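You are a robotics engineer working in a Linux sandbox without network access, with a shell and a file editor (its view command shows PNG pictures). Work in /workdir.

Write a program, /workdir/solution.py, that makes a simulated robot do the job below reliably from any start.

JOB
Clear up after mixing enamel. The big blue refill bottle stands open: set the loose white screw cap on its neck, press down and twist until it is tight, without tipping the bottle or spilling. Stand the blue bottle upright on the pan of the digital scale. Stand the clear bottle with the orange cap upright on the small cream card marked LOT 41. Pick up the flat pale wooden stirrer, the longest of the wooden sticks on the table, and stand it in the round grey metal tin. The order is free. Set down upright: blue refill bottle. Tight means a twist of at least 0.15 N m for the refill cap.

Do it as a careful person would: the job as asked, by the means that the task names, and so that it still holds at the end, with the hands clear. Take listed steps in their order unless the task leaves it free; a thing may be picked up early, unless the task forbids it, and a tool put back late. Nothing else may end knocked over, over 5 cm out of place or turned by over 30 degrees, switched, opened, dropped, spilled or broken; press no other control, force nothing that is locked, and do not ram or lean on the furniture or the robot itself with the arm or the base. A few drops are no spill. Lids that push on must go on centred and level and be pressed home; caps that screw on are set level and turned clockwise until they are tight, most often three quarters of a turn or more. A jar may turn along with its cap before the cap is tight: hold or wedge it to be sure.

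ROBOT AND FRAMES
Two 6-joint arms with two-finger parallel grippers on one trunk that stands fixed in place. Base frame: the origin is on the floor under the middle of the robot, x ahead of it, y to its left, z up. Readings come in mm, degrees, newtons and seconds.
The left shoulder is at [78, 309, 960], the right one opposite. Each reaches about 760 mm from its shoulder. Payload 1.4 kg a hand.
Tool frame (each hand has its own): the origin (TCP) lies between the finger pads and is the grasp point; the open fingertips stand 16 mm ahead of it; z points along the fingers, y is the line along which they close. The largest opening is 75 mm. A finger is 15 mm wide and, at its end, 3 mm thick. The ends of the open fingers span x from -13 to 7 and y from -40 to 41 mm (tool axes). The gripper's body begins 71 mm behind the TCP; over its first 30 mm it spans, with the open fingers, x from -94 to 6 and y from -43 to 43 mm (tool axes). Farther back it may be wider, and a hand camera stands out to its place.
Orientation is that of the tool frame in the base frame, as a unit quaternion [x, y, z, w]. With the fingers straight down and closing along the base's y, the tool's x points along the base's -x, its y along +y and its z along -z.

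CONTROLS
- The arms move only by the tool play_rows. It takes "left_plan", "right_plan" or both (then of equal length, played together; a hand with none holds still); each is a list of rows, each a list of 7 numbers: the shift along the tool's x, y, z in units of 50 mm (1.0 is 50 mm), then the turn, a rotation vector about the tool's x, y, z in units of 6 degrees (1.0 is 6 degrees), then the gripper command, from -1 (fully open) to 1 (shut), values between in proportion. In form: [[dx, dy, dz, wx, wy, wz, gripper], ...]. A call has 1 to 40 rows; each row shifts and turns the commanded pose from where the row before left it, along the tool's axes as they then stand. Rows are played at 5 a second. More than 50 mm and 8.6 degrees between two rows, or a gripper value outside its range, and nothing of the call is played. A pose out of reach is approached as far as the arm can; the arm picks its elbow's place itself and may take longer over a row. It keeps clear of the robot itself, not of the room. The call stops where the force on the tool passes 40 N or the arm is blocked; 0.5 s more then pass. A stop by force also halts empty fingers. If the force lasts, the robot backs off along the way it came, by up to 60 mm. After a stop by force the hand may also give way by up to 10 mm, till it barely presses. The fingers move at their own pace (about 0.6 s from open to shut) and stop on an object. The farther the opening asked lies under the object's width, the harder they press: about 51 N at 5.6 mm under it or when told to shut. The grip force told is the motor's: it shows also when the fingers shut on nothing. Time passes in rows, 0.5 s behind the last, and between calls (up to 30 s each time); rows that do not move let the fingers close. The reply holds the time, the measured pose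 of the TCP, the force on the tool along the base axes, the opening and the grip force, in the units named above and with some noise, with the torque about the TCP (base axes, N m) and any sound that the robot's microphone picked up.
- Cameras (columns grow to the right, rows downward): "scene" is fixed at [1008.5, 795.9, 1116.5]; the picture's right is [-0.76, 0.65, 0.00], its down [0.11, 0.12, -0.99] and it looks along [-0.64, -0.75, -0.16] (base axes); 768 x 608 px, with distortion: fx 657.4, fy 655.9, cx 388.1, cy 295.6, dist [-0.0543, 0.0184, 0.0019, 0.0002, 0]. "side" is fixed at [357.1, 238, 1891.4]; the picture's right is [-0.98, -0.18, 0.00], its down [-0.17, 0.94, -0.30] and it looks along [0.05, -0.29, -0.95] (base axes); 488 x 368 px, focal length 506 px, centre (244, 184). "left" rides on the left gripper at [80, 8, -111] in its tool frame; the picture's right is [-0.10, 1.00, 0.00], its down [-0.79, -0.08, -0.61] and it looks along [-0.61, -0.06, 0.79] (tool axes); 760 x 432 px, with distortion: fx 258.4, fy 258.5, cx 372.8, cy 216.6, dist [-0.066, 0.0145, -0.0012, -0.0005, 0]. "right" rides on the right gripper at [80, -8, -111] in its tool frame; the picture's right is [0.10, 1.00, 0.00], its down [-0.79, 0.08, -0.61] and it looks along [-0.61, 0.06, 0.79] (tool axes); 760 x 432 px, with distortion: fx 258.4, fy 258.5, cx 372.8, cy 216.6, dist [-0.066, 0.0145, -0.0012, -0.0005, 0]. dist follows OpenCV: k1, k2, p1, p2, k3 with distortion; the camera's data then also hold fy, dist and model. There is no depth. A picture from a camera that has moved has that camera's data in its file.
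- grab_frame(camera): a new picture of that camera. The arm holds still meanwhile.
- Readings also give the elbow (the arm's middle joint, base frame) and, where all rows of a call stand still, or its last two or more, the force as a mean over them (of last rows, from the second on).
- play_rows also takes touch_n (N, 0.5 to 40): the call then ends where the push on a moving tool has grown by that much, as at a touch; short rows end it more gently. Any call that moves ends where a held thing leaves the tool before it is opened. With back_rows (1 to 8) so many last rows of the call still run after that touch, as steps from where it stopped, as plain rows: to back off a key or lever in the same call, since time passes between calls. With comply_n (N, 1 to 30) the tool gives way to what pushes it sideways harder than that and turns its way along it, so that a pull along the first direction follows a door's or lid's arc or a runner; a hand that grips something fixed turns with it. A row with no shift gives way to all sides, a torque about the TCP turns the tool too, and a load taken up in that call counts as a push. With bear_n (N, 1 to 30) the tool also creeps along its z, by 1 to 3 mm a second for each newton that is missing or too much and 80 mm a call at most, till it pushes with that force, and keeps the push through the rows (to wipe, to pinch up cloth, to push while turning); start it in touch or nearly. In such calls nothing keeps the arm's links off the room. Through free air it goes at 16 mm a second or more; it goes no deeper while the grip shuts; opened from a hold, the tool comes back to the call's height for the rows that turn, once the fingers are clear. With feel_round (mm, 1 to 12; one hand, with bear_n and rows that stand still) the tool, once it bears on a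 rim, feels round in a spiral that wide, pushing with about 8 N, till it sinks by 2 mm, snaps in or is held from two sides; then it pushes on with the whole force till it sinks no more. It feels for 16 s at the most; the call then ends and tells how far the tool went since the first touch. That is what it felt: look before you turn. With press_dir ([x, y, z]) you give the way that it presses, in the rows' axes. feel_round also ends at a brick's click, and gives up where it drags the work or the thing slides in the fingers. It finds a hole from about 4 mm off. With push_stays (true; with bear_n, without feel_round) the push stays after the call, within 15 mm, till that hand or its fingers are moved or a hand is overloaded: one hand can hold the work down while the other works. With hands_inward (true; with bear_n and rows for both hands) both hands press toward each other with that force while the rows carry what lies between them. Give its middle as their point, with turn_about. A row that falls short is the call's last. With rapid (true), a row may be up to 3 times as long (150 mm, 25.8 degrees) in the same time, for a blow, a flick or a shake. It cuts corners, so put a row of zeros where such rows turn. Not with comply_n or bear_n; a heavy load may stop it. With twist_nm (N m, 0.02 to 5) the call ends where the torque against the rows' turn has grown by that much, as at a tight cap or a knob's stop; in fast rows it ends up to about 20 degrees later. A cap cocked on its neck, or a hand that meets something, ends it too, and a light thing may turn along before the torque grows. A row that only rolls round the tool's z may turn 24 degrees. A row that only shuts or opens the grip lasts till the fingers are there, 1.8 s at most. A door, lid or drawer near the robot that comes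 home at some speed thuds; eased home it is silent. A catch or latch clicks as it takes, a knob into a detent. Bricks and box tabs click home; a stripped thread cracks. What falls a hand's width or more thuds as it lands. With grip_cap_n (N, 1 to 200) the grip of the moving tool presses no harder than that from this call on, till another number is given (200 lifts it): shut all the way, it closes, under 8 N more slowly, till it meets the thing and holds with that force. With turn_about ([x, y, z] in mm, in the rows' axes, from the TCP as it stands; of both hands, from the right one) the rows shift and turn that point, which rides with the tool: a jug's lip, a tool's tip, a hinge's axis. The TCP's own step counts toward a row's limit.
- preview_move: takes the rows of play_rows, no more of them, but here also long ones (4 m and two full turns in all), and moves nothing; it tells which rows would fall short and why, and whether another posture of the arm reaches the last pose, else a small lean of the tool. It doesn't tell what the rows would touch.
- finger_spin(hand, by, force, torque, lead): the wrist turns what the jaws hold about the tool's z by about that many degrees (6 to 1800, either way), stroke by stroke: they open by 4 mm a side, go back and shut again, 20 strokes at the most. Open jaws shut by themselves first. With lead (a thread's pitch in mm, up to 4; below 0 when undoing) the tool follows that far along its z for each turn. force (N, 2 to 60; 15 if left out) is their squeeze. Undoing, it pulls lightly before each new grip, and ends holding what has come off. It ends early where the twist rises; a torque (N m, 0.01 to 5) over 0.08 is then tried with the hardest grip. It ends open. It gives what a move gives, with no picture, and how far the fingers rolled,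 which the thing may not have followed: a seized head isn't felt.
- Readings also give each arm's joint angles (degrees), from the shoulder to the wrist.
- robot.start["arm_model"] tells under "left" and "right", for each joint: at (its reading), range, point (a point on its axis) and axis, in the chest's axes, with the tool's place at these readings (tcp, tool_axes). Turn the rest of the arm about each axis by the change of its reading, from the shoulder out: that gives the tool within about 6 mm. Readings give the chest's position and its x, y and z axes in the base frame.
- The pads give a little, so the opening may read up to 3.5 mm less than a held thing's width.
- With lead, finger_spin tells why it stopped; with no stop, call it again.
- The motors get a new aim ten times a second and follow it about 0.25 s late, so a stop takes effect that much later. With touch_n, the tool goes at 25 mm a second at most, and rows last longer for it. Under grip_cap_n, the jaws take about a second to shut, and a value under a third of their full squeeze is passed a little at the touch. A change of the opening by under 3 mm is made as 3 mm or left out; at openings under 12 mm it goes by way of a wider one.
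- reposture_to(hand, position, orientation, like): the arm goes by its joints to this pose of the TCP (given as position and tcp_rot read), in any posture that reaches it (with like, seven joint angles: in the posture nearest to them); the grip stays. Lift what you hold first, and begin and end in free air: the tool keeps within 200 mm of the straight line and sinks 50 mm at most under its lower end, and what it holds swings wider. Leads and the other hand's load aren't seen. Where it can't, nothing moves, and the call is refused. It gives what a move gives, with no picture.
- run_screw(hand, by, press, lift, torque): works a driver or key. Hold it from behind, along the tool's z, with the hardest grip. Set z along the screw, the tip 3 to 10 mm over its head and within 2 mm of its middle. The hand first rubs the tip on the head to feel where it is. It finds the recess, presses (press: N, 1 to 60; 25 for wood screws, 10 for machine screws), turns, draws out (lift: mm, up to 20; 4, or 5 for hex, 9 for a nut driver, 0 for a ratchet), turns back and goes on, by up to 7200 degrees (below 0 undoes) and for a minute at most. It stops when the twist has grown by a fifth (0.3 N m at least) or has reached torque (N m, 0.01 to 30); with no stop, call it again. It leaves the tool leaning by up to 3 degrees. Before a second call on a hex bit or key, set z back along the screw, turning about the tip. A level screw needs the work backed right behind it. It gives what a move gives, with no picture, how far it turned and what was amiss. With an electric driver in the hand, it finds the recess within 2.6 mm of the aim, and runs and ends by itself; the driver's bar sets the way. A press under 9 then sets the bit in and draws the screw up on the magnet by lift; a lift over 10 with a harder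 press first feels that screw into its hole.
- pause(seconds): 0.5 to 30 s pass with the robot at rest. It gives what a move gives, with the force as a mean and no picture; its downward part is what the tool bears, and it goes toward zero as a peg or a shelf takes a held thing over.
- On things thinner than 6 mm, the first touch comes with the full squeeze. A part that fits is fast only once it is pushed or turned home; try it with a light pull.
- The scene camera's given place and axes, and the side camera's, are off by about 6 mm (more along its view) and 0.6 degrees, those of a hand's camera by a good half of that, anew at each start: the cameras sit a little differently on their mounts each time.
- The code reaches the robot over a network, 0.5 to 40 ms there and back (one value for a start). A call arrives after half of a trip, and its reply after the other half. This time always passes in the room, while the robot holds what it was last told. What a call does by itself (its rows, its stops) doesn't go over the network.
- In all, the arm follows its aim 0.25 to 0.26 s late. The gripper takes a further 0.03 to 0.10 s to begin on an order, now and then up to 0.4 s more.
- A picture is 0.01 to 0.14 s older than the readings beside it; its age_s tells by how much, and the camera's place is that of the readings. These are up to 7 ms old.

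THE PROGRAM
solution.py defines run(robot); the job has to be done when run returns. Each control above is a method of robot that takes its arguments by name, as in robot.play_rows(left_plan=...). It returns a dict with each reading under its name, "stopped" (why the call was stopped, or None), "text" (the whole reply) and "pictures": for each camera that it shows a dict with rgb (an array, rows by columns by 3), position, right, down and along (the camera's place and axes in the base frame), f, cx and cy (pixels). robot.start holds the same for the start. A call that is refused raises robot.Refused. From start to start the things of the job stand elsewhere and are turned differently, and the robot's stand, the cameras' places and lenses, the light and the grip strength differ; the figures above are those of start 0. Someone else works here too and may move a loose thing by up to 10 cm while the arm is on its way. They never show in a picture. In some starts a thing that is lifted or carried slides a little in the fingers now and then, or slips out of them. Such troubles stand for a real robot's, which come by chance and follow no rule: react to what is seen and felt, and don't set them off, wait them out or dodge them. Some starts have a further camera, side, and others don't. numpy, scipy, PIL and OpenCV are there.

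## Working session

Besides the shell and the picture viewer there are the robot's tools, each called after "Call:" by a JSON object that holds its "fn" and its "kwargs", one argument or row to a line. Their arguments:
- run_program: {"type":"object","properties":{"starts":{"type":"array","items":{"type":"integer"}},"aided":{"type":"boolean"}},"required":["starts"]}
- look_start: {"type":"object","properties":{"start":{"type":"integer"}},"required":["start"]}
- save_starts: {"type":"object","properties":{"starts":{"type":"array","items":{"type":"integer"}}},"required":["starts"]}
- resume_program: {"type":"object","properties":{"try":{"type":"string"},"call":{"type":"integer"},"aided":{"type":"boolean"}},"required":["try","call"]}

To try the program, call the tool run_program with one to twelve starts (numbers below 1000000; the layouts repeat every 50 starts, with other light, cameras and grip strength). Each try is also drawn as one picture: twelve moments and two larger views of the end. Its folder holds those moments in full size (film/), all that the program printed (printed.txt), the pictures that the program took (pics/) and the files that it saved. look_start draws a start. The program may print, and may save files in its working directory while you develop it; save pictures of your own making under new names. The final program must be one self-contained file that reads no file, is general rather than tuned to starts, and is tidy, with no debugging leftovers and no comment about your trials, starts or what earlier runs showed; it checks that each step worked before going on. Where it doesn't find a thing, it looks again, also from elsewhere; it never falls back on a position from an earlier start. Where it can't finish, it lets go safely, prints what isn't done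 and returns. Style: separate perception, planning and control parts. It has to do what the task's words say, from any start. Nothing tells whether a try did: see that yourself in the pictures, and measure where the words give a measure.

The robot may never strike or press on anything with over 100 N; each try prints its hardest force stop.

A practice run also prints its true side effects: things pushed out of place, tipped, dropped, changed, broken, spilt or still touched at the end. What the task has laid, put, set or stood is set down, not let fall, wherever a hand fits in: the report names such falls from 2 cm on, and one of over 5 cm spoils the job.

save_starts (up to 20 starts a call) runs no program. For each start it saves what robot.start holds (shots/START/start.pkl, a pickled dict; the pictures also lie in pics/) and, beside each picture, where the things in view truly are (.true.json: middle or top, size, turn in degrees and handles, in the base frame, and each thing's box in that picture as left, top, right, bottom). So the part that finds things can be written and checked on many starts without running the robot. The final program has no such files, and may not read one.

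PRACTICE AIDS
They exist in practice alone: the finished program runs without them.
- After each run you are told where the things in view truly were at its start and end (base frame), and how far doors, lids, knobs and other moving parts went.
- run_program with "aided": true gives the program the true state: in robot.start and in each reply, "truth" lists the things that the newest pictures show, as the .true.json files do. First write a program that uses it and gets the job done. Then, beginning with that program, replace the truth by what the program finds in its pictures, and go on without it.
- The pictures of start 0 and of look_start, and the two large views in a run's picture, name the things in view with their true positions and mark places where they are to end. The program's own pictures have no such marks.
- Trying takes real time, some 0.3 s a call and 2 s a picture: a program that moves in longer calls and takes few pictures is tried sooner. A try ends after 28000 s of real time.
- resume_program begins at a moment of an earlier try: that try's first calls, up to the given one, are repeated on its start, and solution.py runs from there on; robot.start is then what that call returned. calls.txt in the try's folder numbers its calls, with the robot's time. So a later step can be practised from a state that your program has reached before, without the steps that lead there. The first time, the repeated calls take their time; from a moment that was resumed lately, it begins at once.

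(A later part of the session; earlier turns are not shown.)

```bash
cd /workdir; ls; ls runs | tail -8; grep -E "TRY|RES|SNAP|TRUE" runs/020_start1/log.txt | cut -c1-260 | head -80; cat dev/f1.py; wc -l src/*.py
```

```text
bak
build.sh
cache
dev
pics
runs
shots
solution.py
src
start0
tools
view
018_start5
019_start0
019_start1
019_start14
019_start26
019_start29
019_start6
020_start1
find blue bottle (v0 v1 v2) <393.7 -96.1 761.2|0.0 0.0 y0> clar (0.44) contr (0.46) TRUE [397.0, -97.0, 826.0] tilt 0 yaw -171.0
find white cap (v0 v1 v2) <513.5 -246.7 761.2|0.0 0.0 y0> clar (0.49 0.10 0.10 0.06) contr (0.78 0.38 0.36 0.36) TRUE [516.0, -247.0, 768.0] tilt 0 yaw 45.0
find clear bottle (v0 v1 v2) <164.2 -466.0 761.2|0.0 0.0 y0> clar (0.32) contr (0.85) TRUE [166.0, -466.0, 814.0] tilt 0 yaw -17.0
find tin (v0 v1 v2) <332.5 -593.6 761.2|0.0 0.0 y0> clar (0.49 0.03 0.03 0.04) contr (1.00 0.45 0.38 0.37) TRUE [334.0, -594.0, 795.0] tilt 0 yaw -68.0
find card (v0 v1 v2) <266.3 -253.8 761.2|0.0 0.0 y121> clar (0.50 0.15 0.09 0.09) contr (0.75 0.55 0.45 0.39) TRUE [269.0, -255.0, 760.0] tilt 0 yaw -150.0
find scale (v0 v1 v2) <393.6 -423.7 761.2|0.0 0.0 y135> clar (0.34 0.10 0.17) contr (0.72 0.40 0.34) TRUE [383.0, -412.0, 778.0] tilt None yaw 45.0
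find stirrer (v0 v1 v2) <167.6 -636.2 761.2|0.0 0.0 y135> clar (0.44 0.28 0.34 0.14) contr (0.86 0.64 0.63 0.42) TRUE [170.0, -636.0, 762.0] tilt 90 yaw 45.0
  find blue bottle (v18) <394.1 -95.9 761.2|0.0 0.0 y0> clar (0.46 0.08 0.14) contr (0.55 0.42 0.30) TRUE [397.0, -97.0, 826.0] tilt 0 yaw -171.0
 find white cap (v19) None clar () contr () TRUE [516.0, -247.0, 768.0] tilt 0 yaw 45.0
  find white cap (v20) <513.6 -246.6 761.2|0.0 0.0 y0> clar (0.58) contr (0.87) TRUE [516.0, -247.0, 768.0] tilt 0 yaw 45.0
   find white cap (v21) <513.7 -246.6 761.2|0.0 0.0 y0> clar (0.57) contr (0.88) TRUE [516.0, -247.0, 768.0] tilt 0 yaw 45.0
   find white cap (v22) <513.4 -246.4 761.2|0.0 0.0 y0> clar (0.56) contr (0.75) TRUE [516.0, -247.0, 768.0] tilt 0 yaw 45.0
   fit white cap (v23) <513.4 -246.4 761.2|0.0 0.0 y0> -> <513.3 -246.6 761.2|0.0 0.0 y0> 0.57 1.00 TRUE [516.0, -247.0, 768.0] tilt 0 yaw 45.0
  look left v24  TRUE [398.0, -96.0, 923.0] tilt 0 yaw 69.0
 SNAP 85
 look right v25  TRUE [398.0, -96.0, 923.0] tilt 0 yaw 70.0
 look left v26  TRUE [398.0, -96.0, 923.0] tilt 0 yaw 70.0
 fit white cap (v25 v26) <395.0 -95.2 915.9|-0.4 0.2 y31> -> <395.4 -95.1 915.1|-0.6 0.1 y31> 0.33 0.95 TRUE [398.0, -96.0, 923.0] tilt 0 yaw 70.0
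  find blue bottle (v25 v26) <393.7 -96.3 761.2|0.0 0.0 y0> clar (0.44 0.06) contr (0.39 0.26) TRUE [397.0, -97.0, 826.0] tilt 0 yaw -171.0
 TRY (2 0) 4 3 <392.9 -97.8 913.1|8.1 5.0 y-149> F[-6, -4, -2] M[0.0, 0.02, 0.03] w28.8/21
 RES 157.70 depth -0.25 <394.2 -96.1 912.7|10.3 6.6 y-148> F[-4, -3, 6] M[0.01, 0.03, 0.01] w28.8/21 None (the right tool went since the first touch: [0.0, 0.1, 0.4])
 look left v27  TRUE [398.0, -96.0, 901.0] tilt 2 yaw 70.0
     TRUE [397.0, -97.0, 826.0] tilt 0 yaw -172.0
 look right v28  TRUE [398.0, -96.0, 921.0] tilt 1 yaw 70.0
 look left v29  TRUE [398.0, -96.0, 921.0] tilt 1 yaw 70.0
 fit white cap (v28 v29) <395.2 -95.5 915.0|0.3 0.0 y32> -> <394.8 -94.7 913.9|0.2 -0.0 y32> 0.33 1.01 TRUE [398.0, -96.0, 921.0] tilt 1 yaw 70.0
  find blue bottle (v28 v29) <393.7 -96.3 761.2|0.0 0.0 y0> clar (0.45 0.05 0.03) contr (0.39 0.26 0.18) TRUE [397.0, -97.0, 826.0] tilt 0 yaw -172.0
 TRY (0 2) 4 3 <393.6 -94.5 915.2|8.6 5.4 y-149> F[4, 3, 2] M[-0.08, 0.05, -0.03] w28.8/22
 RES 180.40 depth 0.07 <393.0 -94.8 913.0|10.9 6.6 y-149> F[2, 0, 6] M[0.01, 0.1, 0.02] w28.8/22 None (the right tool went since the first touch: [0.0, -0.3, 0.4])
 look left v30  TRUE [397.0, -95.0, 901.0] tilt 2 yaw 69.0
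     TRUE [397.0, -97.0, 826.0] tilt 0 yaw -171.0
 look right v31  TRUE [397.0, -94.0, 922.0] tilt 1 yaw 70.0
 look left v32  TRUE [397.0, -94.0, 922.0] tilt 1 yaw 70.0
 fit white cap (v31 v32) <394.5 -93.5 915.7|-0.5 0.0 y32> -> <394.2 -93.7 914.9|0.2 0.5 y32> 0.33 0.95 TRUE [397.0, -94.0, 922.0] tilt 1 yaw 70.0
  find blue bottle (v31 v32) <393.7 -96.3 761.2|0.0 0.0 y0> clar (0.44 0.05) contr (0.38 0.26) TRUE [397.0, -97.0, 826.0] tilt 0 yaw -171.0
 TRY (-2.50 0) 2 3 <390.4 -97.1 915.5|8.4 5.4 y-148> F[-2, -1, -2] M[-0.02, -0.05, -0.01] w28.8/21
 RES 210.50 depth -0.29 <393.2 -95.3 912.7|9.6 5.5 y-148> F[2, 2, 8] M[-0.12, -0.02, -0.07] w28.8/21 None (the right tool went since the first touch: [0.2, 0.1, -0.1])
 look left v33  TRUE [396.0, -94.0, 901.0] tilt 1 yaw 71.0
     TRUE [397.0, -97.0, 827.0] tilt 0 yaw -171.0
 look right v34  TRUE [392.0, -95.0, 920.0] tilt 1 yaw 70.0
 look left v35  TRUE [392.0, -95.0, 920.0] tilt 1 yaw 70.0
 fit white cap (v34 v35) <389.3 -94.1 913.8|0.2 0.2 y32> -> <389.3 -94.4 912.5|1.0 0.7 y32> 0.35 0.98 TRUE [392.0, -95.0, 920.0] tilt 1 yaw 70.0
  find blue bottle (v34 v35) <394.0 -95.9 761.2|0.0 0.0 y0> clar (0.44 0.08) contr (0.41 0.25) TRUE [397.0, -97.0, 826.0] tilt 0 yaw -172.0
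 TRY (0 -2.50) 8 4 <393.4 -99.3 915.8|9.3 6.0 y-148> F[-4, -2, 0] M[-0.01, -0.03, -0.01] w28.8/22
 RES 237.50 depth -2.31 <394.6 -100.8 912.0|12.2 9.6 y-148> F[-1, 1, 10] M[0.16, 0.11, 0.02] w28.8/21 None (the right tool went since the first touch: [0.6, -0.2, -0.3])
 look left v36  TRUE [398.0, -99.0, 901.0] tilt 3 yaw 71.0
     TRUE [397.0, -97.0, 826.0] tilt 0 yaw -172.0
 look right v37  TRUE [398.0, -101.0, 921.0] tilt 3 yaw 70.0
 look left v38  TRUE [398.0, -101.0, 921.0] tilt 3 yaw 70.0
 fit white cap (v37 v38) <395.0 -100.8 912.9|0.2 0.5 y32> -> <394.3 -100.7 913.2|2.5 1.9 y32> 0.34 0.92 TRUE [398.0, -101.0, 921.0] tilt 3 yaw 70.0
  find blue bottle (v37 v38) <394.0 -95.9 761.2|0.0 0.0 y0> clar (0.45 0.06) contr (0.42 0.26) TRUE [397.0, -97.0, 826.0] tilt 0 yaw -172.0
 TRY (2 2) 4 4 <395.4 -93.8 917.0|9.2 5.9 y-148> F[2, 0, 0] M[-0.03, 0.06, -0.01] w28.8/21
 RES 265.40 depth -1.50 <395.5 -92.9 912.8|13.1 7.7 y-148> F[0, 0, 7] M[-0.08, 0.08, -0.05] w28.8/22 None (the right tool went since the first touch: [0.2, 0.3, 0.2])
 look left v39  TRUE [400.0, -93.0, 901.0] tilt 1 yaw 70.0
     TRUE [397.0, -97.0, 826.0] tilt 0 yaw -172.0
 look right v40  TRUE [398.0, -93.0, 921.0] tilt 3 yaw 70.0
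 look left v41  TRUE [398.0, -93.0, 921.0] tilt 3 yaw 70.0
 fit white cap (v40 v41) <395.2 -93.1 913.3|-0.2 0.4 y32> -> <395.1 -93.0 913.6|4.5 3.4 y32> 0.31 0.93 TRUE [398.0, -93.0, 921.0] tilt 3 yaw 70.0
  find blue bottle (v40 v41) <394.2 -96.0 761.2|0.0 0.0 y0> clar (0.45 0.05 0.03) contr (0.39 0.27 0.19) TRUE [397.0, -97.0, 826.0] tilt 0 yaw -172.0
 TRY (-1.50 1.50) 4 2 <389.7 -95.6 915.0|13.8 8.6 y-148> F[-4, -4, -2] M[0.01, -0.01, 0.06] w28.8/21
 RES 295.30 depth -0.84 <391.4 -94.4 913.0|15.0 8.8 y-147> F[-2, -1, 7] M[-0.12, 0.06, -0.04] w28.8/21 None (the right tool went since the first touch: [0.0, 0.1, 0.0])
 look left v42  TRUE [396.0, -95.0, 902.0] tilt 3 yaw 70.0
     TRUE [397.0, -97.0, 826.0] tilt 0 yaw -172.0
def seat_cap(self):
    self.scout.inspect(CAP)
    hand = self.pick(CAP, lambda: self.planner.move(CAP, self.neck(), [BOTTLE.name])).hand
    watcher = self.planner.other(hand); aimed=self.neck()
    self.carry(hand, aimed, [BOTTLE.name])
    self.scout.watch(watcher, aimed, 42.0, bearing(hand.pose[:2, 1]))
    snap(); log('SNAP',ST['calls'])
    for k,(off,bear,feel) in enumerate([((2,0),4,3),((0,2),4,3),((-2.5,0),2,3),((0,-2.5),8,4),((2,2),4,4),((-1.5,1.5),4,2)]):
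        views = [self.rig.look(hand.side), self.rig.look(watcher.side)]
        self.scout.check_held(hand, views); self.scout.inspect(OPEN_BOTTLE, views)
        rim = upright(hand.pose @ hand.held, self.neck()+[*off,0]) @ inverse(hand.held)
        hand.move_to(raised(rim, 10.0), 1.0); hand.move_to(raised(rim, 2.0), 1.0)
        log('TRY',off,bear,feel,state(hand))
        r=self.rig.call('play_rows',**{hand.side+'_plan':[[0,0,0,0,0,0,1.]]*3},bear_n=bear,feel_round=feel,press_dir=(hand.pose[:3,:3].T@-UP).tolist())
        log('RES',r['time'],'depth',hand.pose[2,3]-rim[2,3],state(hand),r['stopped'],[l for l in r['text'].splitlines() if not l.startswith(('left','right','chest','time'))])
        self.rig.look(watcher.side); log('   ',true('blue bottle'))
        hand.rise(30.); hand.move_to(raised(rim, 20.0))
    raise KeyError
Job.seat_cap=seat_cap
    4 src/00_head.py
  224 src/10_geometry.py
  302 src/20_views.py
  261 src/30_things.py
  113 src/35_bench.py
  334 src/40_planning.py
  158 src/50_control.py
  131 src/60_scout.py
  278 src/70_job.py
 1805 total
```

```bash
cd /workdir; cat src/00_head.py src/10_geometry.py src/20_views.py
```

```text
"""Clear up after mixing enamel: cap the refill bottle and put it, the hardener and the stirrer away.

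The file has four parts: geometry, perception, planning and control.
"""
import copy
from collections import namedtuple
from contextlib import contextmanager, suppress
from itertools import permutations

import cv2
import numpy as np
from numpy import degrees, radians
from numpy.linalg import norm
from scipy import ndimage
from scipy.optimize import least_squares
from scipy.spatial import cKDTree
from scipy.spatial.distance import cdist
from scipy.spatial.transform import Rotation

SIDES = ("left", "right")
UP = np.array([0.0, 0.0, 1.0])
FULL_OPENING = 75.0
TABLE_GUESS = 760.0


class Setback(Exception):
    """A step did not work out and has to be tried again or given up."""


# ======================================================================================
# Geometry and kinematics (mm and radians; a pose is a 4 x 4 matrix in the base frame)
# ======================================================================================

def turn(axis, angle):
    """Rotation matrices about the x (0), y (1) or z (2) axis, for any shape of angle."""
    angle = np.asarray(angle, float)
    i, j = (axis + 1) % 3, (axis + 2) % 3
    rot = np.zeros(angle.shape + (3, 3))
    rot[..., axis, axis] = 1.0
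    rot[..., i, i] = rot[..., j, j] = np.cos(angle)
    rot[..., j, i] = np.sin(angle)
    rot[..., i, j] = -rot[..., j, i]
    return rot


def pose(rot, point):
    point = np.asarray(point, float)
    out = np.zeros(np.broadcast_shapes(rot.shape[:-2], point.shape[:-1]) + (4, 4))
    out[..., :3, :3], out[..., :3, 3], out[..., 3, 3] = rot, point, 1.0
    return out


def shift(x=0.0, y=0.0, z=0.0):
    return pose(np.eye(3), [x, y, z])


def inverse(frame):
    rot = np.swapaxes(frame[..., :3, :3], -1, -2)
    return pose(rot, -(rot @ frame[..., :3, 3:])[..., 0])


def place(frame, points):
    """Points given in a frame, in the frame's parent."""
    return np.asarray(points, float) @ np.swapaxes(frame[..., :3, :3], -1, -2) + (
        frame[..., None, :3, 3] if frame.ndim > 2 else frame[:3, 3])


def nudge(six):
    """The pose of a shift (first three numbers) and a rotation vector (last three)."""
    six = np.asarray(six, float)
    return pose(Rotation.from_rotvec(six[..., 3:]).as_matrix(), six[..., :3])


def gap(start, end):
    """Shift and rotation vector that lead from one pose to another, in the first one's axes."""
    step = inverse(start) @ end
    return np.concatenate([step[..., :3, 3], Rotation.from_matrix(step[..., :3, :3]).as_rotvec()], -1)


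def straight(start, end, count):
    """Poses along the straight way between two poses, both included."""
    return start @ nudge(np.linspace(0, 1, count + 1)[:, None] * gap(start, end))


def aim(point, azimuth, tilt):
    """Tool pose with level closing axis and fingers tilted from straight down toward azimuth."""
    return pose(turn(2, azimuth) @ turn(1, np.pi - np.asarray(tilt)), point)


def heading(angle):
    return np.stack([np.cos(angle), np.sin(angle)], -1)


def bearing(vector):
    return np.arctan2(vector[..., 1], vector[..., 0])


def wrapped(angle):
    return (angle + np.pi) % (2 * np.pi) - np.pi


def unit(vector):
    return vector / norm(vector, axis=-1, keepdims=True)


def at_height(xy, z):
    xy = np.asarray(xy, float)
    return np.concatenate([xy, np.broadcast_to(z, xy.shape[:-1])[..., None]], -1)


def combinations(*axes):
    return [grid.ravel() for grid in np.meshgrid(*axes, indexing="ij")]


class Arm:
    """Closed-form kinematics over azimuth, shoulder, elbow, wrist pitch, wrist yaw and roll."""

    JOINTS = [0, 1, 3, 4, 5, 6]

    def __init__(self, model, chest):
        points = np.array(model["point"])[self.JOINTS] + chest
        axes = np.array(model["axis"])[self.JOINTS]
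        tool = pose(Rotation.from_matrix(np.array(model["tool_axes"]).T).as_matrix(),
                    np.array(model["tcp"]) + chest)
        wrist = points[5] + axes[5] * ((points[4] - points[5]) @ axes[5])
        outward = np.cross(axes[1], UP)
        self.base = at_height(points[0, :2], points[1, 2])
        self.stand = shift(*self.base)
        self.wrist_in_tool = place(inverse(tool), wrist)
        chain = (np.array([*points[1:4], wrist]) - self.base) @ np.array([outward, UP]).T
        self.shoulder_out = chain[0, 0]
        links = np.diff(chain, axis=0)
        self.lengths = norm(links, axis=1)
        upper, fore = np.arctan2(links[:2, 0], links[:2, 1])
        azimuth = bearing(outward)
        pitch, yaw, roll = self._wrist_angles(azimuth, tool[:3, :3])
        angles = np.array([azimuth, upper, fore - upper, pitch - fore, yaw, roll])
        yaw_axis = (turn(2, azimuth) @ turn(1, pitch))[:, 0]
        self.signs = np.sign([axes[0, 2], 1, 1, 1, axes[4] @ yaw_axis, axes[5] @ tool[:3, 2]])
        self.zero = angles - self.signs * radians(model["at"])[self.JOINTS]
        ends = self.zero[:, None] + self.signs[:, None] * radians(model["range"])[self.JOINTS]
        self.low, self.high = ends.min(1), ends.max(1)

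    def angles(self, readings):
        return self.zero + self.signs * radians(readings)[self.JOINTS]

    @staticmethod
    def _wrist_angles(azimuth, rot):
        local = turn(2, -azimuth) @ rot
        pitch = np.arctan2(local[..., 0, 2], local[..., 2, 2]) % (2 * np.pi)
        yaw = -np.arcsin(np.clip(local[..., 1, 2], -1, 1))
        rest = turn(1, -pitch) @ local
        return pitch, yaw, np.arctan2(-rest[..., 0, 1], rest[..., 0, 0])

    def links(self, angles):
        """Shoulder, elbow, wrist-pitch joint and wrist; the wrist link's axes; the tool's pose."""
        slopes = np.cumsum(angles[..., 1:4], -1)
        zero = np.zeros_like(slopes[..., :1])
        out = self.shoulder_out + np.cumsum(np.concatenate([zero, self.lengths * np.sin(slopes)], -1), -1)
        rise = np.cumsum(np.concatenate([zero, self.lengths * np.cos(slopes)], -1), -1)
        joints = place(self.stand, at_height(out[..., None] * heading(angles[..., :1]), rise))
        link = self.stand[:3, :3] @ turn(2, angles[..., 0]) @ turn(1, slopes[..., 2])
        rot = link @ turn(0, angles[..., 4]) @ turn(2, angles[..., 5])
        return joints, link, pose(rot, joints[..., 3, :] - rot @ self.wrist_in_tool)

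    def forward(self, angles):
        return self.links(np.asarray(angles))[2]

    def backward(self, tool):
        """Elbow-up angles for tool poses; out of reach, the elbow comes out below zero."""
        tool = inverse(self.stand) @ tool
        wrist = tool[..., :3, 3] + tool[..., :3, :3] @ self.wrist_in_tool
        azimuth = bearing(wrist)
        pitch, yaw, roll = self._wrist_angles(azimuth, tool[..., :3, :3])
        upper, fore, last = self.lengths
        out = norm(wrist[..., :2], axis=-1) - self.shoulder_out - last * np.sin(pitch)
        rise = wrist[..., 2] - last * np.cos(pitch)
        cosine = (out ** 2 + rise ** 2 - upper ** 2 - fore ** 2) / (2 * upper * fore)
        elbow = np.arccos(np.clip(cosine, -1, 1)) - np.maximum(cosine - 1, 0)
        shoulder = np.arctan2(out, rise) - np.arctan2(fore * np.sin(elbow), upper + fore * np.cos(elbow))
        return np.stack([azimuth, shoulder, elbow, pitch - shoulder - elbow, yaw, roll], -1)

    def levers(self, angles):
        """The lever (mm) with which the hand's weight turns each joint."""
        joints, link, tool = self.links(angles)
        weight = tool[..., :3, 3] + tool[..., :3, :3] @ np.array([-38.0, 0, -130])
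        axes = np.stack([link[..., 1]] * 4 + [link[..., 0], tool[..., :3, 2]], -2)
        levers = (axes * np.cross(weight[..., None, :] - joints[..., [0, 0, 1, 2, 3, 3], :], -UP)).sum(-1)
        return levers * [0, 1, 1, 1, 1, 1]

    def leeway(self, angles):
        """How far (degrees) the worst joint is from its end or the elbow from being stretched."""
        room = np.minimum(angles - self.low, self.high - angles).min(-1)
        return degrees(np.minimum(room, (angles[..., 2] - radians(14)) / 2))


def gripper_hulls(opening):
    """Corner points, in the tool frame, of the convex parts that the hand's camera sees."""
    half = opening / 2
    fingers = [[(x, sign * (half + y), z) for z, xs, ys in (
        (17, (-8, 8), (0, 3)), (-46, (-70, 9), (0, 25)), (-70, (-96, 10), (0, 25)))
        for x in xs for y in ys] for sign in (-1, 1)]
    rail = [(x, y, z) for x in (-96, 10) for y in (-46, 46) for z in (-60, -100)]
    return [np.array(part, float) for part in (*fingers, rail)]


def gripper_balls(opening):
    """Balls (x, y, z, radius) in the tool frame that cover the fingers, body and camera."""
    rows = ((12, 2, 4, (-3, 3)), (-2, 4, 6, (-10, 1)), (-18, 7, 8, (-25, -12, 0)),
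            (-34, 10, 11, (-42, -22, -2)), (-48, 12, 13, (-64, -44, -24, -4)),
            (-62, 13, 14, (-84, -58, -31, -4)))
    balls = [(x, sign * (opening / 2 + y), z, radius)
             for z, y, radius, xs in rows for x in xs for sign in (-1, 1)]
    balls += [(x, y, -74, 17) for x in (-80, -56, -31, -6) for y in (-32, 0, 32)]
    balls += [(-44, 0, z, 36) for z in (-105, -135, -170)] + [(-78, 0, -100, 18)]
    balls += [(x, 0, -124, 10) for x in (0, 20, 40, 60)] + [(85, y, -121, 17) for y in (-9, 9)]
    return np.array(balls, float)


def arm_balls(arm, angles, tool_balls):
    """Centres and radii of the balls that cover a whole arm with the given balls at its tool."""
    joints, link, tool = arm.links(angles)
    parts = np.array([0.15, 0.4, 0.65, 0.9])[:, None]
    upper, fore = (joints[..., k, None, :] * (1 - parts) + joints[..., k + 1, None, :] * parts for k in (0, 1))
    motor = joints[..., 3, :] + link @ np.array([-65.0, 0, -5])
    centres = np.concatenate([place(tool, tool_balls[:, :3]), motor[..., None, :],
                              joints[..., 1:3, :], fore, upper], -2)
    return centres, np.concatenate([tool_balls[:, 3], [46, 52, 48], np.full(8, 42)])
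# ======================================================================================
# Perception: pictures, and the true poses of the cameras that took them
# ======================================================================================

class Grid:
    """A level raster of square cells; rows run along the base's x, columns along its y."""

    def __init__(self, low, high, cell):
        self.low, self.cell = np.asarray(low, float), cell
        self.shape = tuple(np.ceil((np.asarray(high) - self.low) / cell).astype(int))

    def points(self):
        return self.xy(np.stack(np.indices(self.shape), -1))

    def xy(self, index):
        return self.low + np.asarray(index) * self.cell

    def filled(self, corners):
        """Ones on the cells within the convex hull of these points."""
        cells = np.rint((corners[:, 1::-1] - self.low[::-1]) / self.cell * 16).astype(np.int32)
        return cv2.fillConvexPoly(np.zeros(self.shape, np.float32), cv2.convexHull(cells), 1.0, shift=4)

    def index(self, xy):
        cells = np.rint((np.asarray(xy)[..., :2] - self.low) / self.cell).astype(int)
        return np.clip(cells[..., 0], 0, self.shape[0] - 1), np.clip(cells[..., 1], 0, self.shape[1] - 1)


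class View:
    """One picture with its camera; `pose` starts as told and is corrected later."""

    def __init__(self, picture, side=None, angles=None):
        self.rgb = np.ascontiguousarray(picture["rgb"])
        axes = np.array([picture["right"], picture["down"], picture["along"]]).T
        self.told = pose(Rotation.from_matrix(axes).as_matrix(), picture["position"])
        self.pose = self.told
        self.focal = np.array([picture["f"], picture.get("fy", picture["f"])])
        self.centre = np.array([picture["cx"], picture["cy"]])
        self.dist = np.array(picture.get("dist", np.zeros(5)), float)
        self.side, self.angles = side, angles
        self.open = np.full(self.rgb.shape[:2], 255, np.uint8)
        self.tints = {}

    def tinted(self, tint=None):
        """The picture as a function of its three colours; without one, their smoothed logarithms."""
        if tint not in self.tints:
            colours = cv2.GaussianBlur(self.rgb.astype(np.float32), (0, 0), 0.7)
            self.tints[tint] = tint(*cv2.split(colours)).astype(np.float32) if tint else np.log(colours + 40)
        return self.tints[tint]

    @property
    def eye(self):
        return self.pose[:3, 3]

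    def project(self, points):
        local = place(inverse(self.pose), points)
        xy = local[..., :2] / np.maximum(local[..., 2:], 1e-3)
        x, y = xy[..., 0], xy[..., 1]
        k1, k2, p1, p2, k3 = self.dist
        r2 = np.minimum(x * x + y * y, 4.0)
        skew = np.stack([2 * p1 * x * y + p2 * (r2 + 2 * x * x), p1 * (r2 + 2 * y * y) + 2 * p2 * x * y], -1)
        skew[r2 >= 4.0] = 0
        pixels = (xy * (1 + r2 * (k1 + r2 * (k2 + r2 * k3)))[..., None] + skew) * self.focal + self.centre
        return np.clip(pixels, -3000, 3000).astype(np.float32)

    def on_level(self, pixels, z):
        """Where the rays through these pixels meet the level z."""
        matrix = np.array([[self.focal[0], 0, self.centre[0]], [0, self.focal[1], self.centre[1]], [0, 0, 1]])
        flat = cv2.undistortPointsIter(np.asarray(pixels, float).reshape(-1, 1, 2), matrix, self.dist,
                                       None, None, (cv2.TERM_CRITERIA_COUNT, 20, 0))[:, 0]
        rays = at_height(flat, 1.0) @ self.pose[:3, :3].T
        return self.eye + rays * ((z - self.eye[2]) / np.minimum(rays[:, 2], -1e-3))[:, None]

    def sample(self, points, image=None):
        """Colours at these points of the room, and which of the points the picture shows."""
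        pixels = self.project(points)
        flat = pixels.reshape(-1, 2)
        padded = np.resize(flat, (-(-len(flat) // 1024), 1024, 2))
        image = self.rgb if image is None else image
        values = cv2.remap(image, padded, None, cv2.INTER_LINEAR, borderMode=cv2.BORDER_REPLICATE)
        shown = cv2.remap(self.open, padded, None, cv2.INTER_NEAREST).ravel()[:len(flat)] > 0
        values = values.reshape(-1, *image.shape[2:])[:len(flat)]
        return values.reshape(pixels.shape[:-1] + image.shape[2:]), shown.reshape(pixels.shape[:-1])

    def cover(self, corners, margin):
        """Mark a convex body as being in the way."""
        corners = corners[place(inverse(self.pose), corners)[:, 2] > 10]
        if len(corners) > 2:
            outline = cv2.convexHull(np.rint(self.project(corners)).astype(np.int32))
            cv2.fillConvexPoly(self.open, outline, 0)
            cv2.polylines(self.open, [outline], True, 0, 2 * margin)

    def cover_balls(self, centres, radii):
        rim = heading(np.linspace(0, 2 * np.pi, 10, endpoint=False))
        for centre, radius in zip(centres, radii):
            ray = unit(centre - self.eye)
            if ray @ self.pose[:3, 2] > 0.25:
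                across = unit(np.cross(ray, self.pose[:3, 0]))
                self.cover(centre + radius * rim @ np.array([across, np.cross(ray, across)]), 1)


class Specks:
    """The specks of the table top that a view shows, taken from a rectified copy of it."""

    CELL = 1.2

    def __init__(self, view, table):
        reach = min(2.0 * (view.eye[2] - table), 750.0) if view.side else np.inf
        low = np.maximum(view.eye[:2] - reach, [-100, -850])
        grid = Grid(low, np.minimum(view.eye[:2] + reach, [950, 850]), self.CELL)
        points = at_height(grid.points(), table)
        grey, shown = view.sample(points, cv2.cvtColor(view.rgb, cv2.COLOR_RGB2GRAY))
        shown &= norm(points[..., :2] - view.eye[:2], axis=-1) < reach
        shown = cv2.erode(shown.astype(np.uint8), np.ones((7, 7), np.uint8))
        column, row, width, height = cv2.boundingRect(shown)
        self.xy, self.looks = np.zeros((0, 2)), np.zeros((0, 128), np.float32)
        if min(width, height) > 20:
            window = np.s_[row:row + height, column:column + width]
            grey = np.ascontiguousarray(grey[window])
            sift = cv2.SIFT_create(2500, contrastThreshold=0.01)
            spots = {spot.pt: spot for spot in sift.detect(grey, np.ascontiguousarray(shown[window]))}
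            for spot in spots.values():
                spot.angle = 0
            if spots:
                spots, self.looks = sift.compute(grey, list(spots.values()))
                self.xy = grid.xy(np.array([spot.pt[::-1] for spot in spots]) + [row, column])
        self.rays = unit(place(inverse(view.pose), at_height(self.xy, table)))

    def shared_with(self, other):
        """Indices of the specks that both show and that lie on one plane."""
        none = np.zeros(0, int), np.zeros(0, int)
        if min(len(self.xy), len(other.xy)) < 20:
            return none
        found = [best for best, second in cv2.BFMatcher().knnMatch(self.looks, other.looks, k=2)
                 if best.distance < 0.8 * second.distance]
        mine, theirs = np.array([(m.queryIdx, m.trainIdx) for m in found], int).reshape(-1, 2).T
        near = norm(self.xy[mine] - other.xy[theirs], axis=1) < 130
        if near.sum() < 25:
            return none
        mine, theirs = mine[near], theirs[near]
        _, agree = cv2.findHomography(self.xy[mine], other.xy[theirs], cv2.RANSAC, 1.5)
        if agree is None or agree.sum() < 25:
            return none
        return mine[agree.ravel() > 0], theirs[agree.ravel() > 0]


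def meet_level(cameras, rays, z):
    rays = (cameras[..., :3, :3] @ rays[..., None])[..., 0]
    return cameras[..., :3, 3] + rays * ((z - cameras[..., 2, 3]) / rays[..., 2])[..., None]


def ray_error(cameras, points, rays):
    """By how much (radians) rays of these cameras miss their points."""
    local = ((points - cameras[..., :3, 3])[..., None, :] @ cameras[..., :3, :3])[..., 0, :]
    return unit(local) - rays


def spread(millimetres, angle):
    return np.array([millimetres] * 3 + [radians(angle)] * 3)


def finger_outline():
    """Points on the open fingers' outline as the hand's camera sees it, with outward normals."""
    z = np.arange(8.0, -45, -2)
    outer = np.interp(-z, [-7.7, 0.3, 10.3, 15.3, 20.3, 45.3], [2.4, 3.76, 5.5, 6.64, 8.48, 18.95])
    inner = np.interp(-z, [-7.7, 5.3, 30.3], [-0.8, -0.76, 0.1])
    edges = [(8.4, y, h, 0, 1, 0) for y, h in zip(outer, z)] + [(8.4, 1.2, 10.75, 0, 0, 1.3)] * 6
    edges += [(-13.7 + 0.8 * h, y, h, 0, -1, 0) for y, h in zip(inner, z) if h > -27]
    edges = np.array(edges) + [0, FULL_OPENING / 2, 0, 0, 0, 0]
    edges = np.vstack([edges, edges * [1, -1, 1, 1, -1, 1]])
    return edges[:, :3], edges[:, 3:]


def tcp_in_camera(views, mount):
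    """Where a hand's TCP lies in its camera's frame, from the open fingers' dark outline."""
    steady = np.median([cv2.cvtColor(view.rgb, cv2.COLOR_RGB2GRAY) for view in views], 0)
    steady = np.log(steady + 10).astype(np.float32)
    points, normals = finger_outline()
    camera = copy.copy(views[0])
    camera.pose, best = mount, np.zeros(3)
    for step, count, width in ((1.5, 9, 1.5), (0.6, 4, 0.8), (0.2, 4, 0.6)):
        shifts = best + np.transpose(combinations(*[np.arange(-count, count + 1) * step] * 3))
        outside, inside = (camera.sample(points + way * normals + shifts[:, None], steady)[0]
                           for way in (width, -width))
        best = shifts[np.clip(outside - inside, -1, 1).mean(1).argmax()]
    return place(inverse(mount), best)


class Calibration:
    """What the readings miss: joint offsets, camera mounts and the table's exact height.

    The speckled table top is the reference. A survey fixes the unknowns and maps the specks;
    each later picture of a hand is located on that map and refreshes its joint offsets.
    """

    OFFSET_SPREAD = radians([0.4, 0.6, 0.3, 2.5, 2.5, 2.5])
    BASE_SPREAD = np.array([7.0, 7.0, 4.0, *radians([0.4, 1.5, 0.01])])
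    USUAL_LEVERS = np.array([0, 400, 280, 0, 0, 0])
    GIVE = radians([0, 0.0008, 0.001, 0.003, 0.002, 0.002])
    SLACK = radians([0, 0, 0, 0.15, 0.2, 0.15])

    def __init__(self, arms, start_views):
        self.arms, self.table = arms, TABLE_GUESS
        self.offsets = {side: np.zeros(6) for side in SIDES}
        self.told_mounts = {view.side: inverse(arms[view.side].forward(view.angles)) @ view.told
                            for view in start_views if view.side}
        self.mounts = dict(self.told_mounts)
        self.general_offsets = dict(self.offsets)
        self.map_points = self.map_looks = None

    def camera(self, side, angles, offsets=None):
        return self.arms[side].forward(angles + self.error(side, angles, offsets)) @ self.mounts[side]

    def error(self, side, angles, offsets=None):
        """What has to be added to the angles as read: the offsets and the sag under the hand's weight."""
        levers = self.arms[side].levers(angles)
        sag = self.GIVE * (levers - self.USUAL_LEVERS) + self.SLACK * np.tanh(levers / 8)
        return sag + (self.offsets[side] if offsets is None else offsets)

    def fit(self, views):
        """Adjust all unknowns so that the views agree on where the specks lie."""
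        for view in views:
            if not hasattr(view, "specks"):
                view.specks = Specks(view, self.table)
        ties, mapped = [], [set() for _ in views]
        for a, first in enumerate(views):
            for b, second in enumerate(views[:a]):
                mine, theirs = first.specks.shared_with(second.specks)
                mapped[a].update(mine)
                mapped[b].update(theirs)
                for k in np.random.default_rng(0).permutation(len(mine))[:36]:
                    ties.append((a, b, *first.specks.rays[mine[k]], *second.specks.rays[theirs[k]]))
        if any(sum(len(m) > 40 for m, v in zip(mapped, views) if v.side == side) < 3 for side in SIDES):
            raise Setback("the hand cameras show too little of the table to calibrate the arms")
        ties = np.array(ties)
        first, second = ties[:, 0].astype(int), ties[:, 1].astype(int)
        scale = np.concatenate([[3.0], np.tile(np.r_[self.OFFSET_SPREAD, spread(3.5, 0.35), self.BASE_SPREAD], 2)]
                               + [spread(0.6, 0.15) if view.side else spread(6, 0.6) for view in views])
        told = np.array([view.told for view in views])
        owned = {side: [k for k, view in enumerate(views) if view.side == side] for side in SIDES}
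        angles = {side: np.array([views[k].angles for k in owned[side]]) for side in SIDES}
        tcps = {side: tcp_in_camera([views[k] for k in owned[side]], self.told_mounts[side]) for side in SIDES}

        def unpack(x):
            x = x * scale
            cameras = told.copy()
            for side, own in zip(SIDES, x[1:37].reshape(2, 18)):
                self.offsets[side], self.mounts[side] = own[:6], self.told_mounts[side] @ nudge(own[6:12])
                self.arms[side].stand = shift(*self.arms[side].base) @ nudge(own[12:])
                cameras[owned[side]] = self.camera(side, angles[side])
            return TABLE_GUESS + x[0], cameras @ nudge(x[37:].reshape(-1, 6))

        def residuals(x):
            table, cameras = unpack(x)
            one, two = cameras[first], cameras[second]
            points = (meet_level(one, ties[:, 2:5], table) + meet_level(two, ties[:, 5:8], table)) / 2
            errors = ray_error(one, points, ties[:, 2:5])[:, :2], ray_error(two, points, ties[:, 5:8])[:, :2]
            fingers = [place(self.mounts[side], tcps[side]) / 0.4 for side in SIDES]
            return np.concatenate([errors[0].ravel() / 0.002, errors[1].ravel() / 0.002, *fingers, x])

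        x = np.zeros(len(scale))
        for softness in (30.0, 10.0, 3.0, 1.0, 0.5, 0.5, 0.5):
            errors = residuals(x)
            slopes = np.array([(residuals(x + 1e-4 * step) - errors) / 1e-4 for step in np.eye(len(x))])
            weights = 1 / (1 + (errors / softness) ** 2)
            weights[-len(x) - 6:] = 1
            x -= np.linalg.solve((slopes * weights) @ slopes.T, slopes @ (weights * errors))
        self.table, cameras = unpack(x)
        self.general_offsets = dict(self.offsets)
        for view, camera in zip(views, cameras):
            view.pose = camera
        kept = [(view, sorted(indices)) for view, indices in zip(views, mapped) if view.side and indices]
        self.map_points = np.concatenate([meet_level(v.pose, v.specks.rays[k], self.table) for v, k in kept])
        self.map_looks = np.concatenate([v.specks.looks[k] for v, k in kept])

    def locate(self, view):
        """Correct a hand's view, and that arm's joint offsets, by the specks that it shows."""
        side, general = view.side, self.general_offsets[view.side]
        view.pose = self.camera(side, view.angles, general)
        specks = Specks(view, self.table)
        mine, theirs = [], []
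        for k, near in enumerate(cKDTree(self.map_points[:, :2]).query_ball_point(specks.xy, 14)):
            if near:
                unlike = norm(self.map_looks[near] - specks.looks[k], axis=1)
                if unlike.min() < 210:
                    mine.append(k)
                    theirs.append(near[unlike.argmin()])
        points, rays, scale = self.map_points[theirs], specks.rays[mine], radians(0.4)

        def residuals(x):
            errors = ray_error(self.camera(side, view.angles, general + x * scale), points, rays)
            return np.concatenate([errors[:, :2].ravel() / 0.002, x])

        found = False
        if len(mine) >= 20:
            x = np.zeros(6)
            for softness in (5.0, 1.0):
                fit = least_squares(residuals, x, loss="cauchy", f_scale=softness)
                x = fit.x
            found = (norm(fit.fun[:-6].reshape(-1, 2), axis=1) < 2).sum() >= 15
        self.offsets[side] = general + x * scale if found else general
        view.pose = self.camera(side, view.angles)
        return found
```

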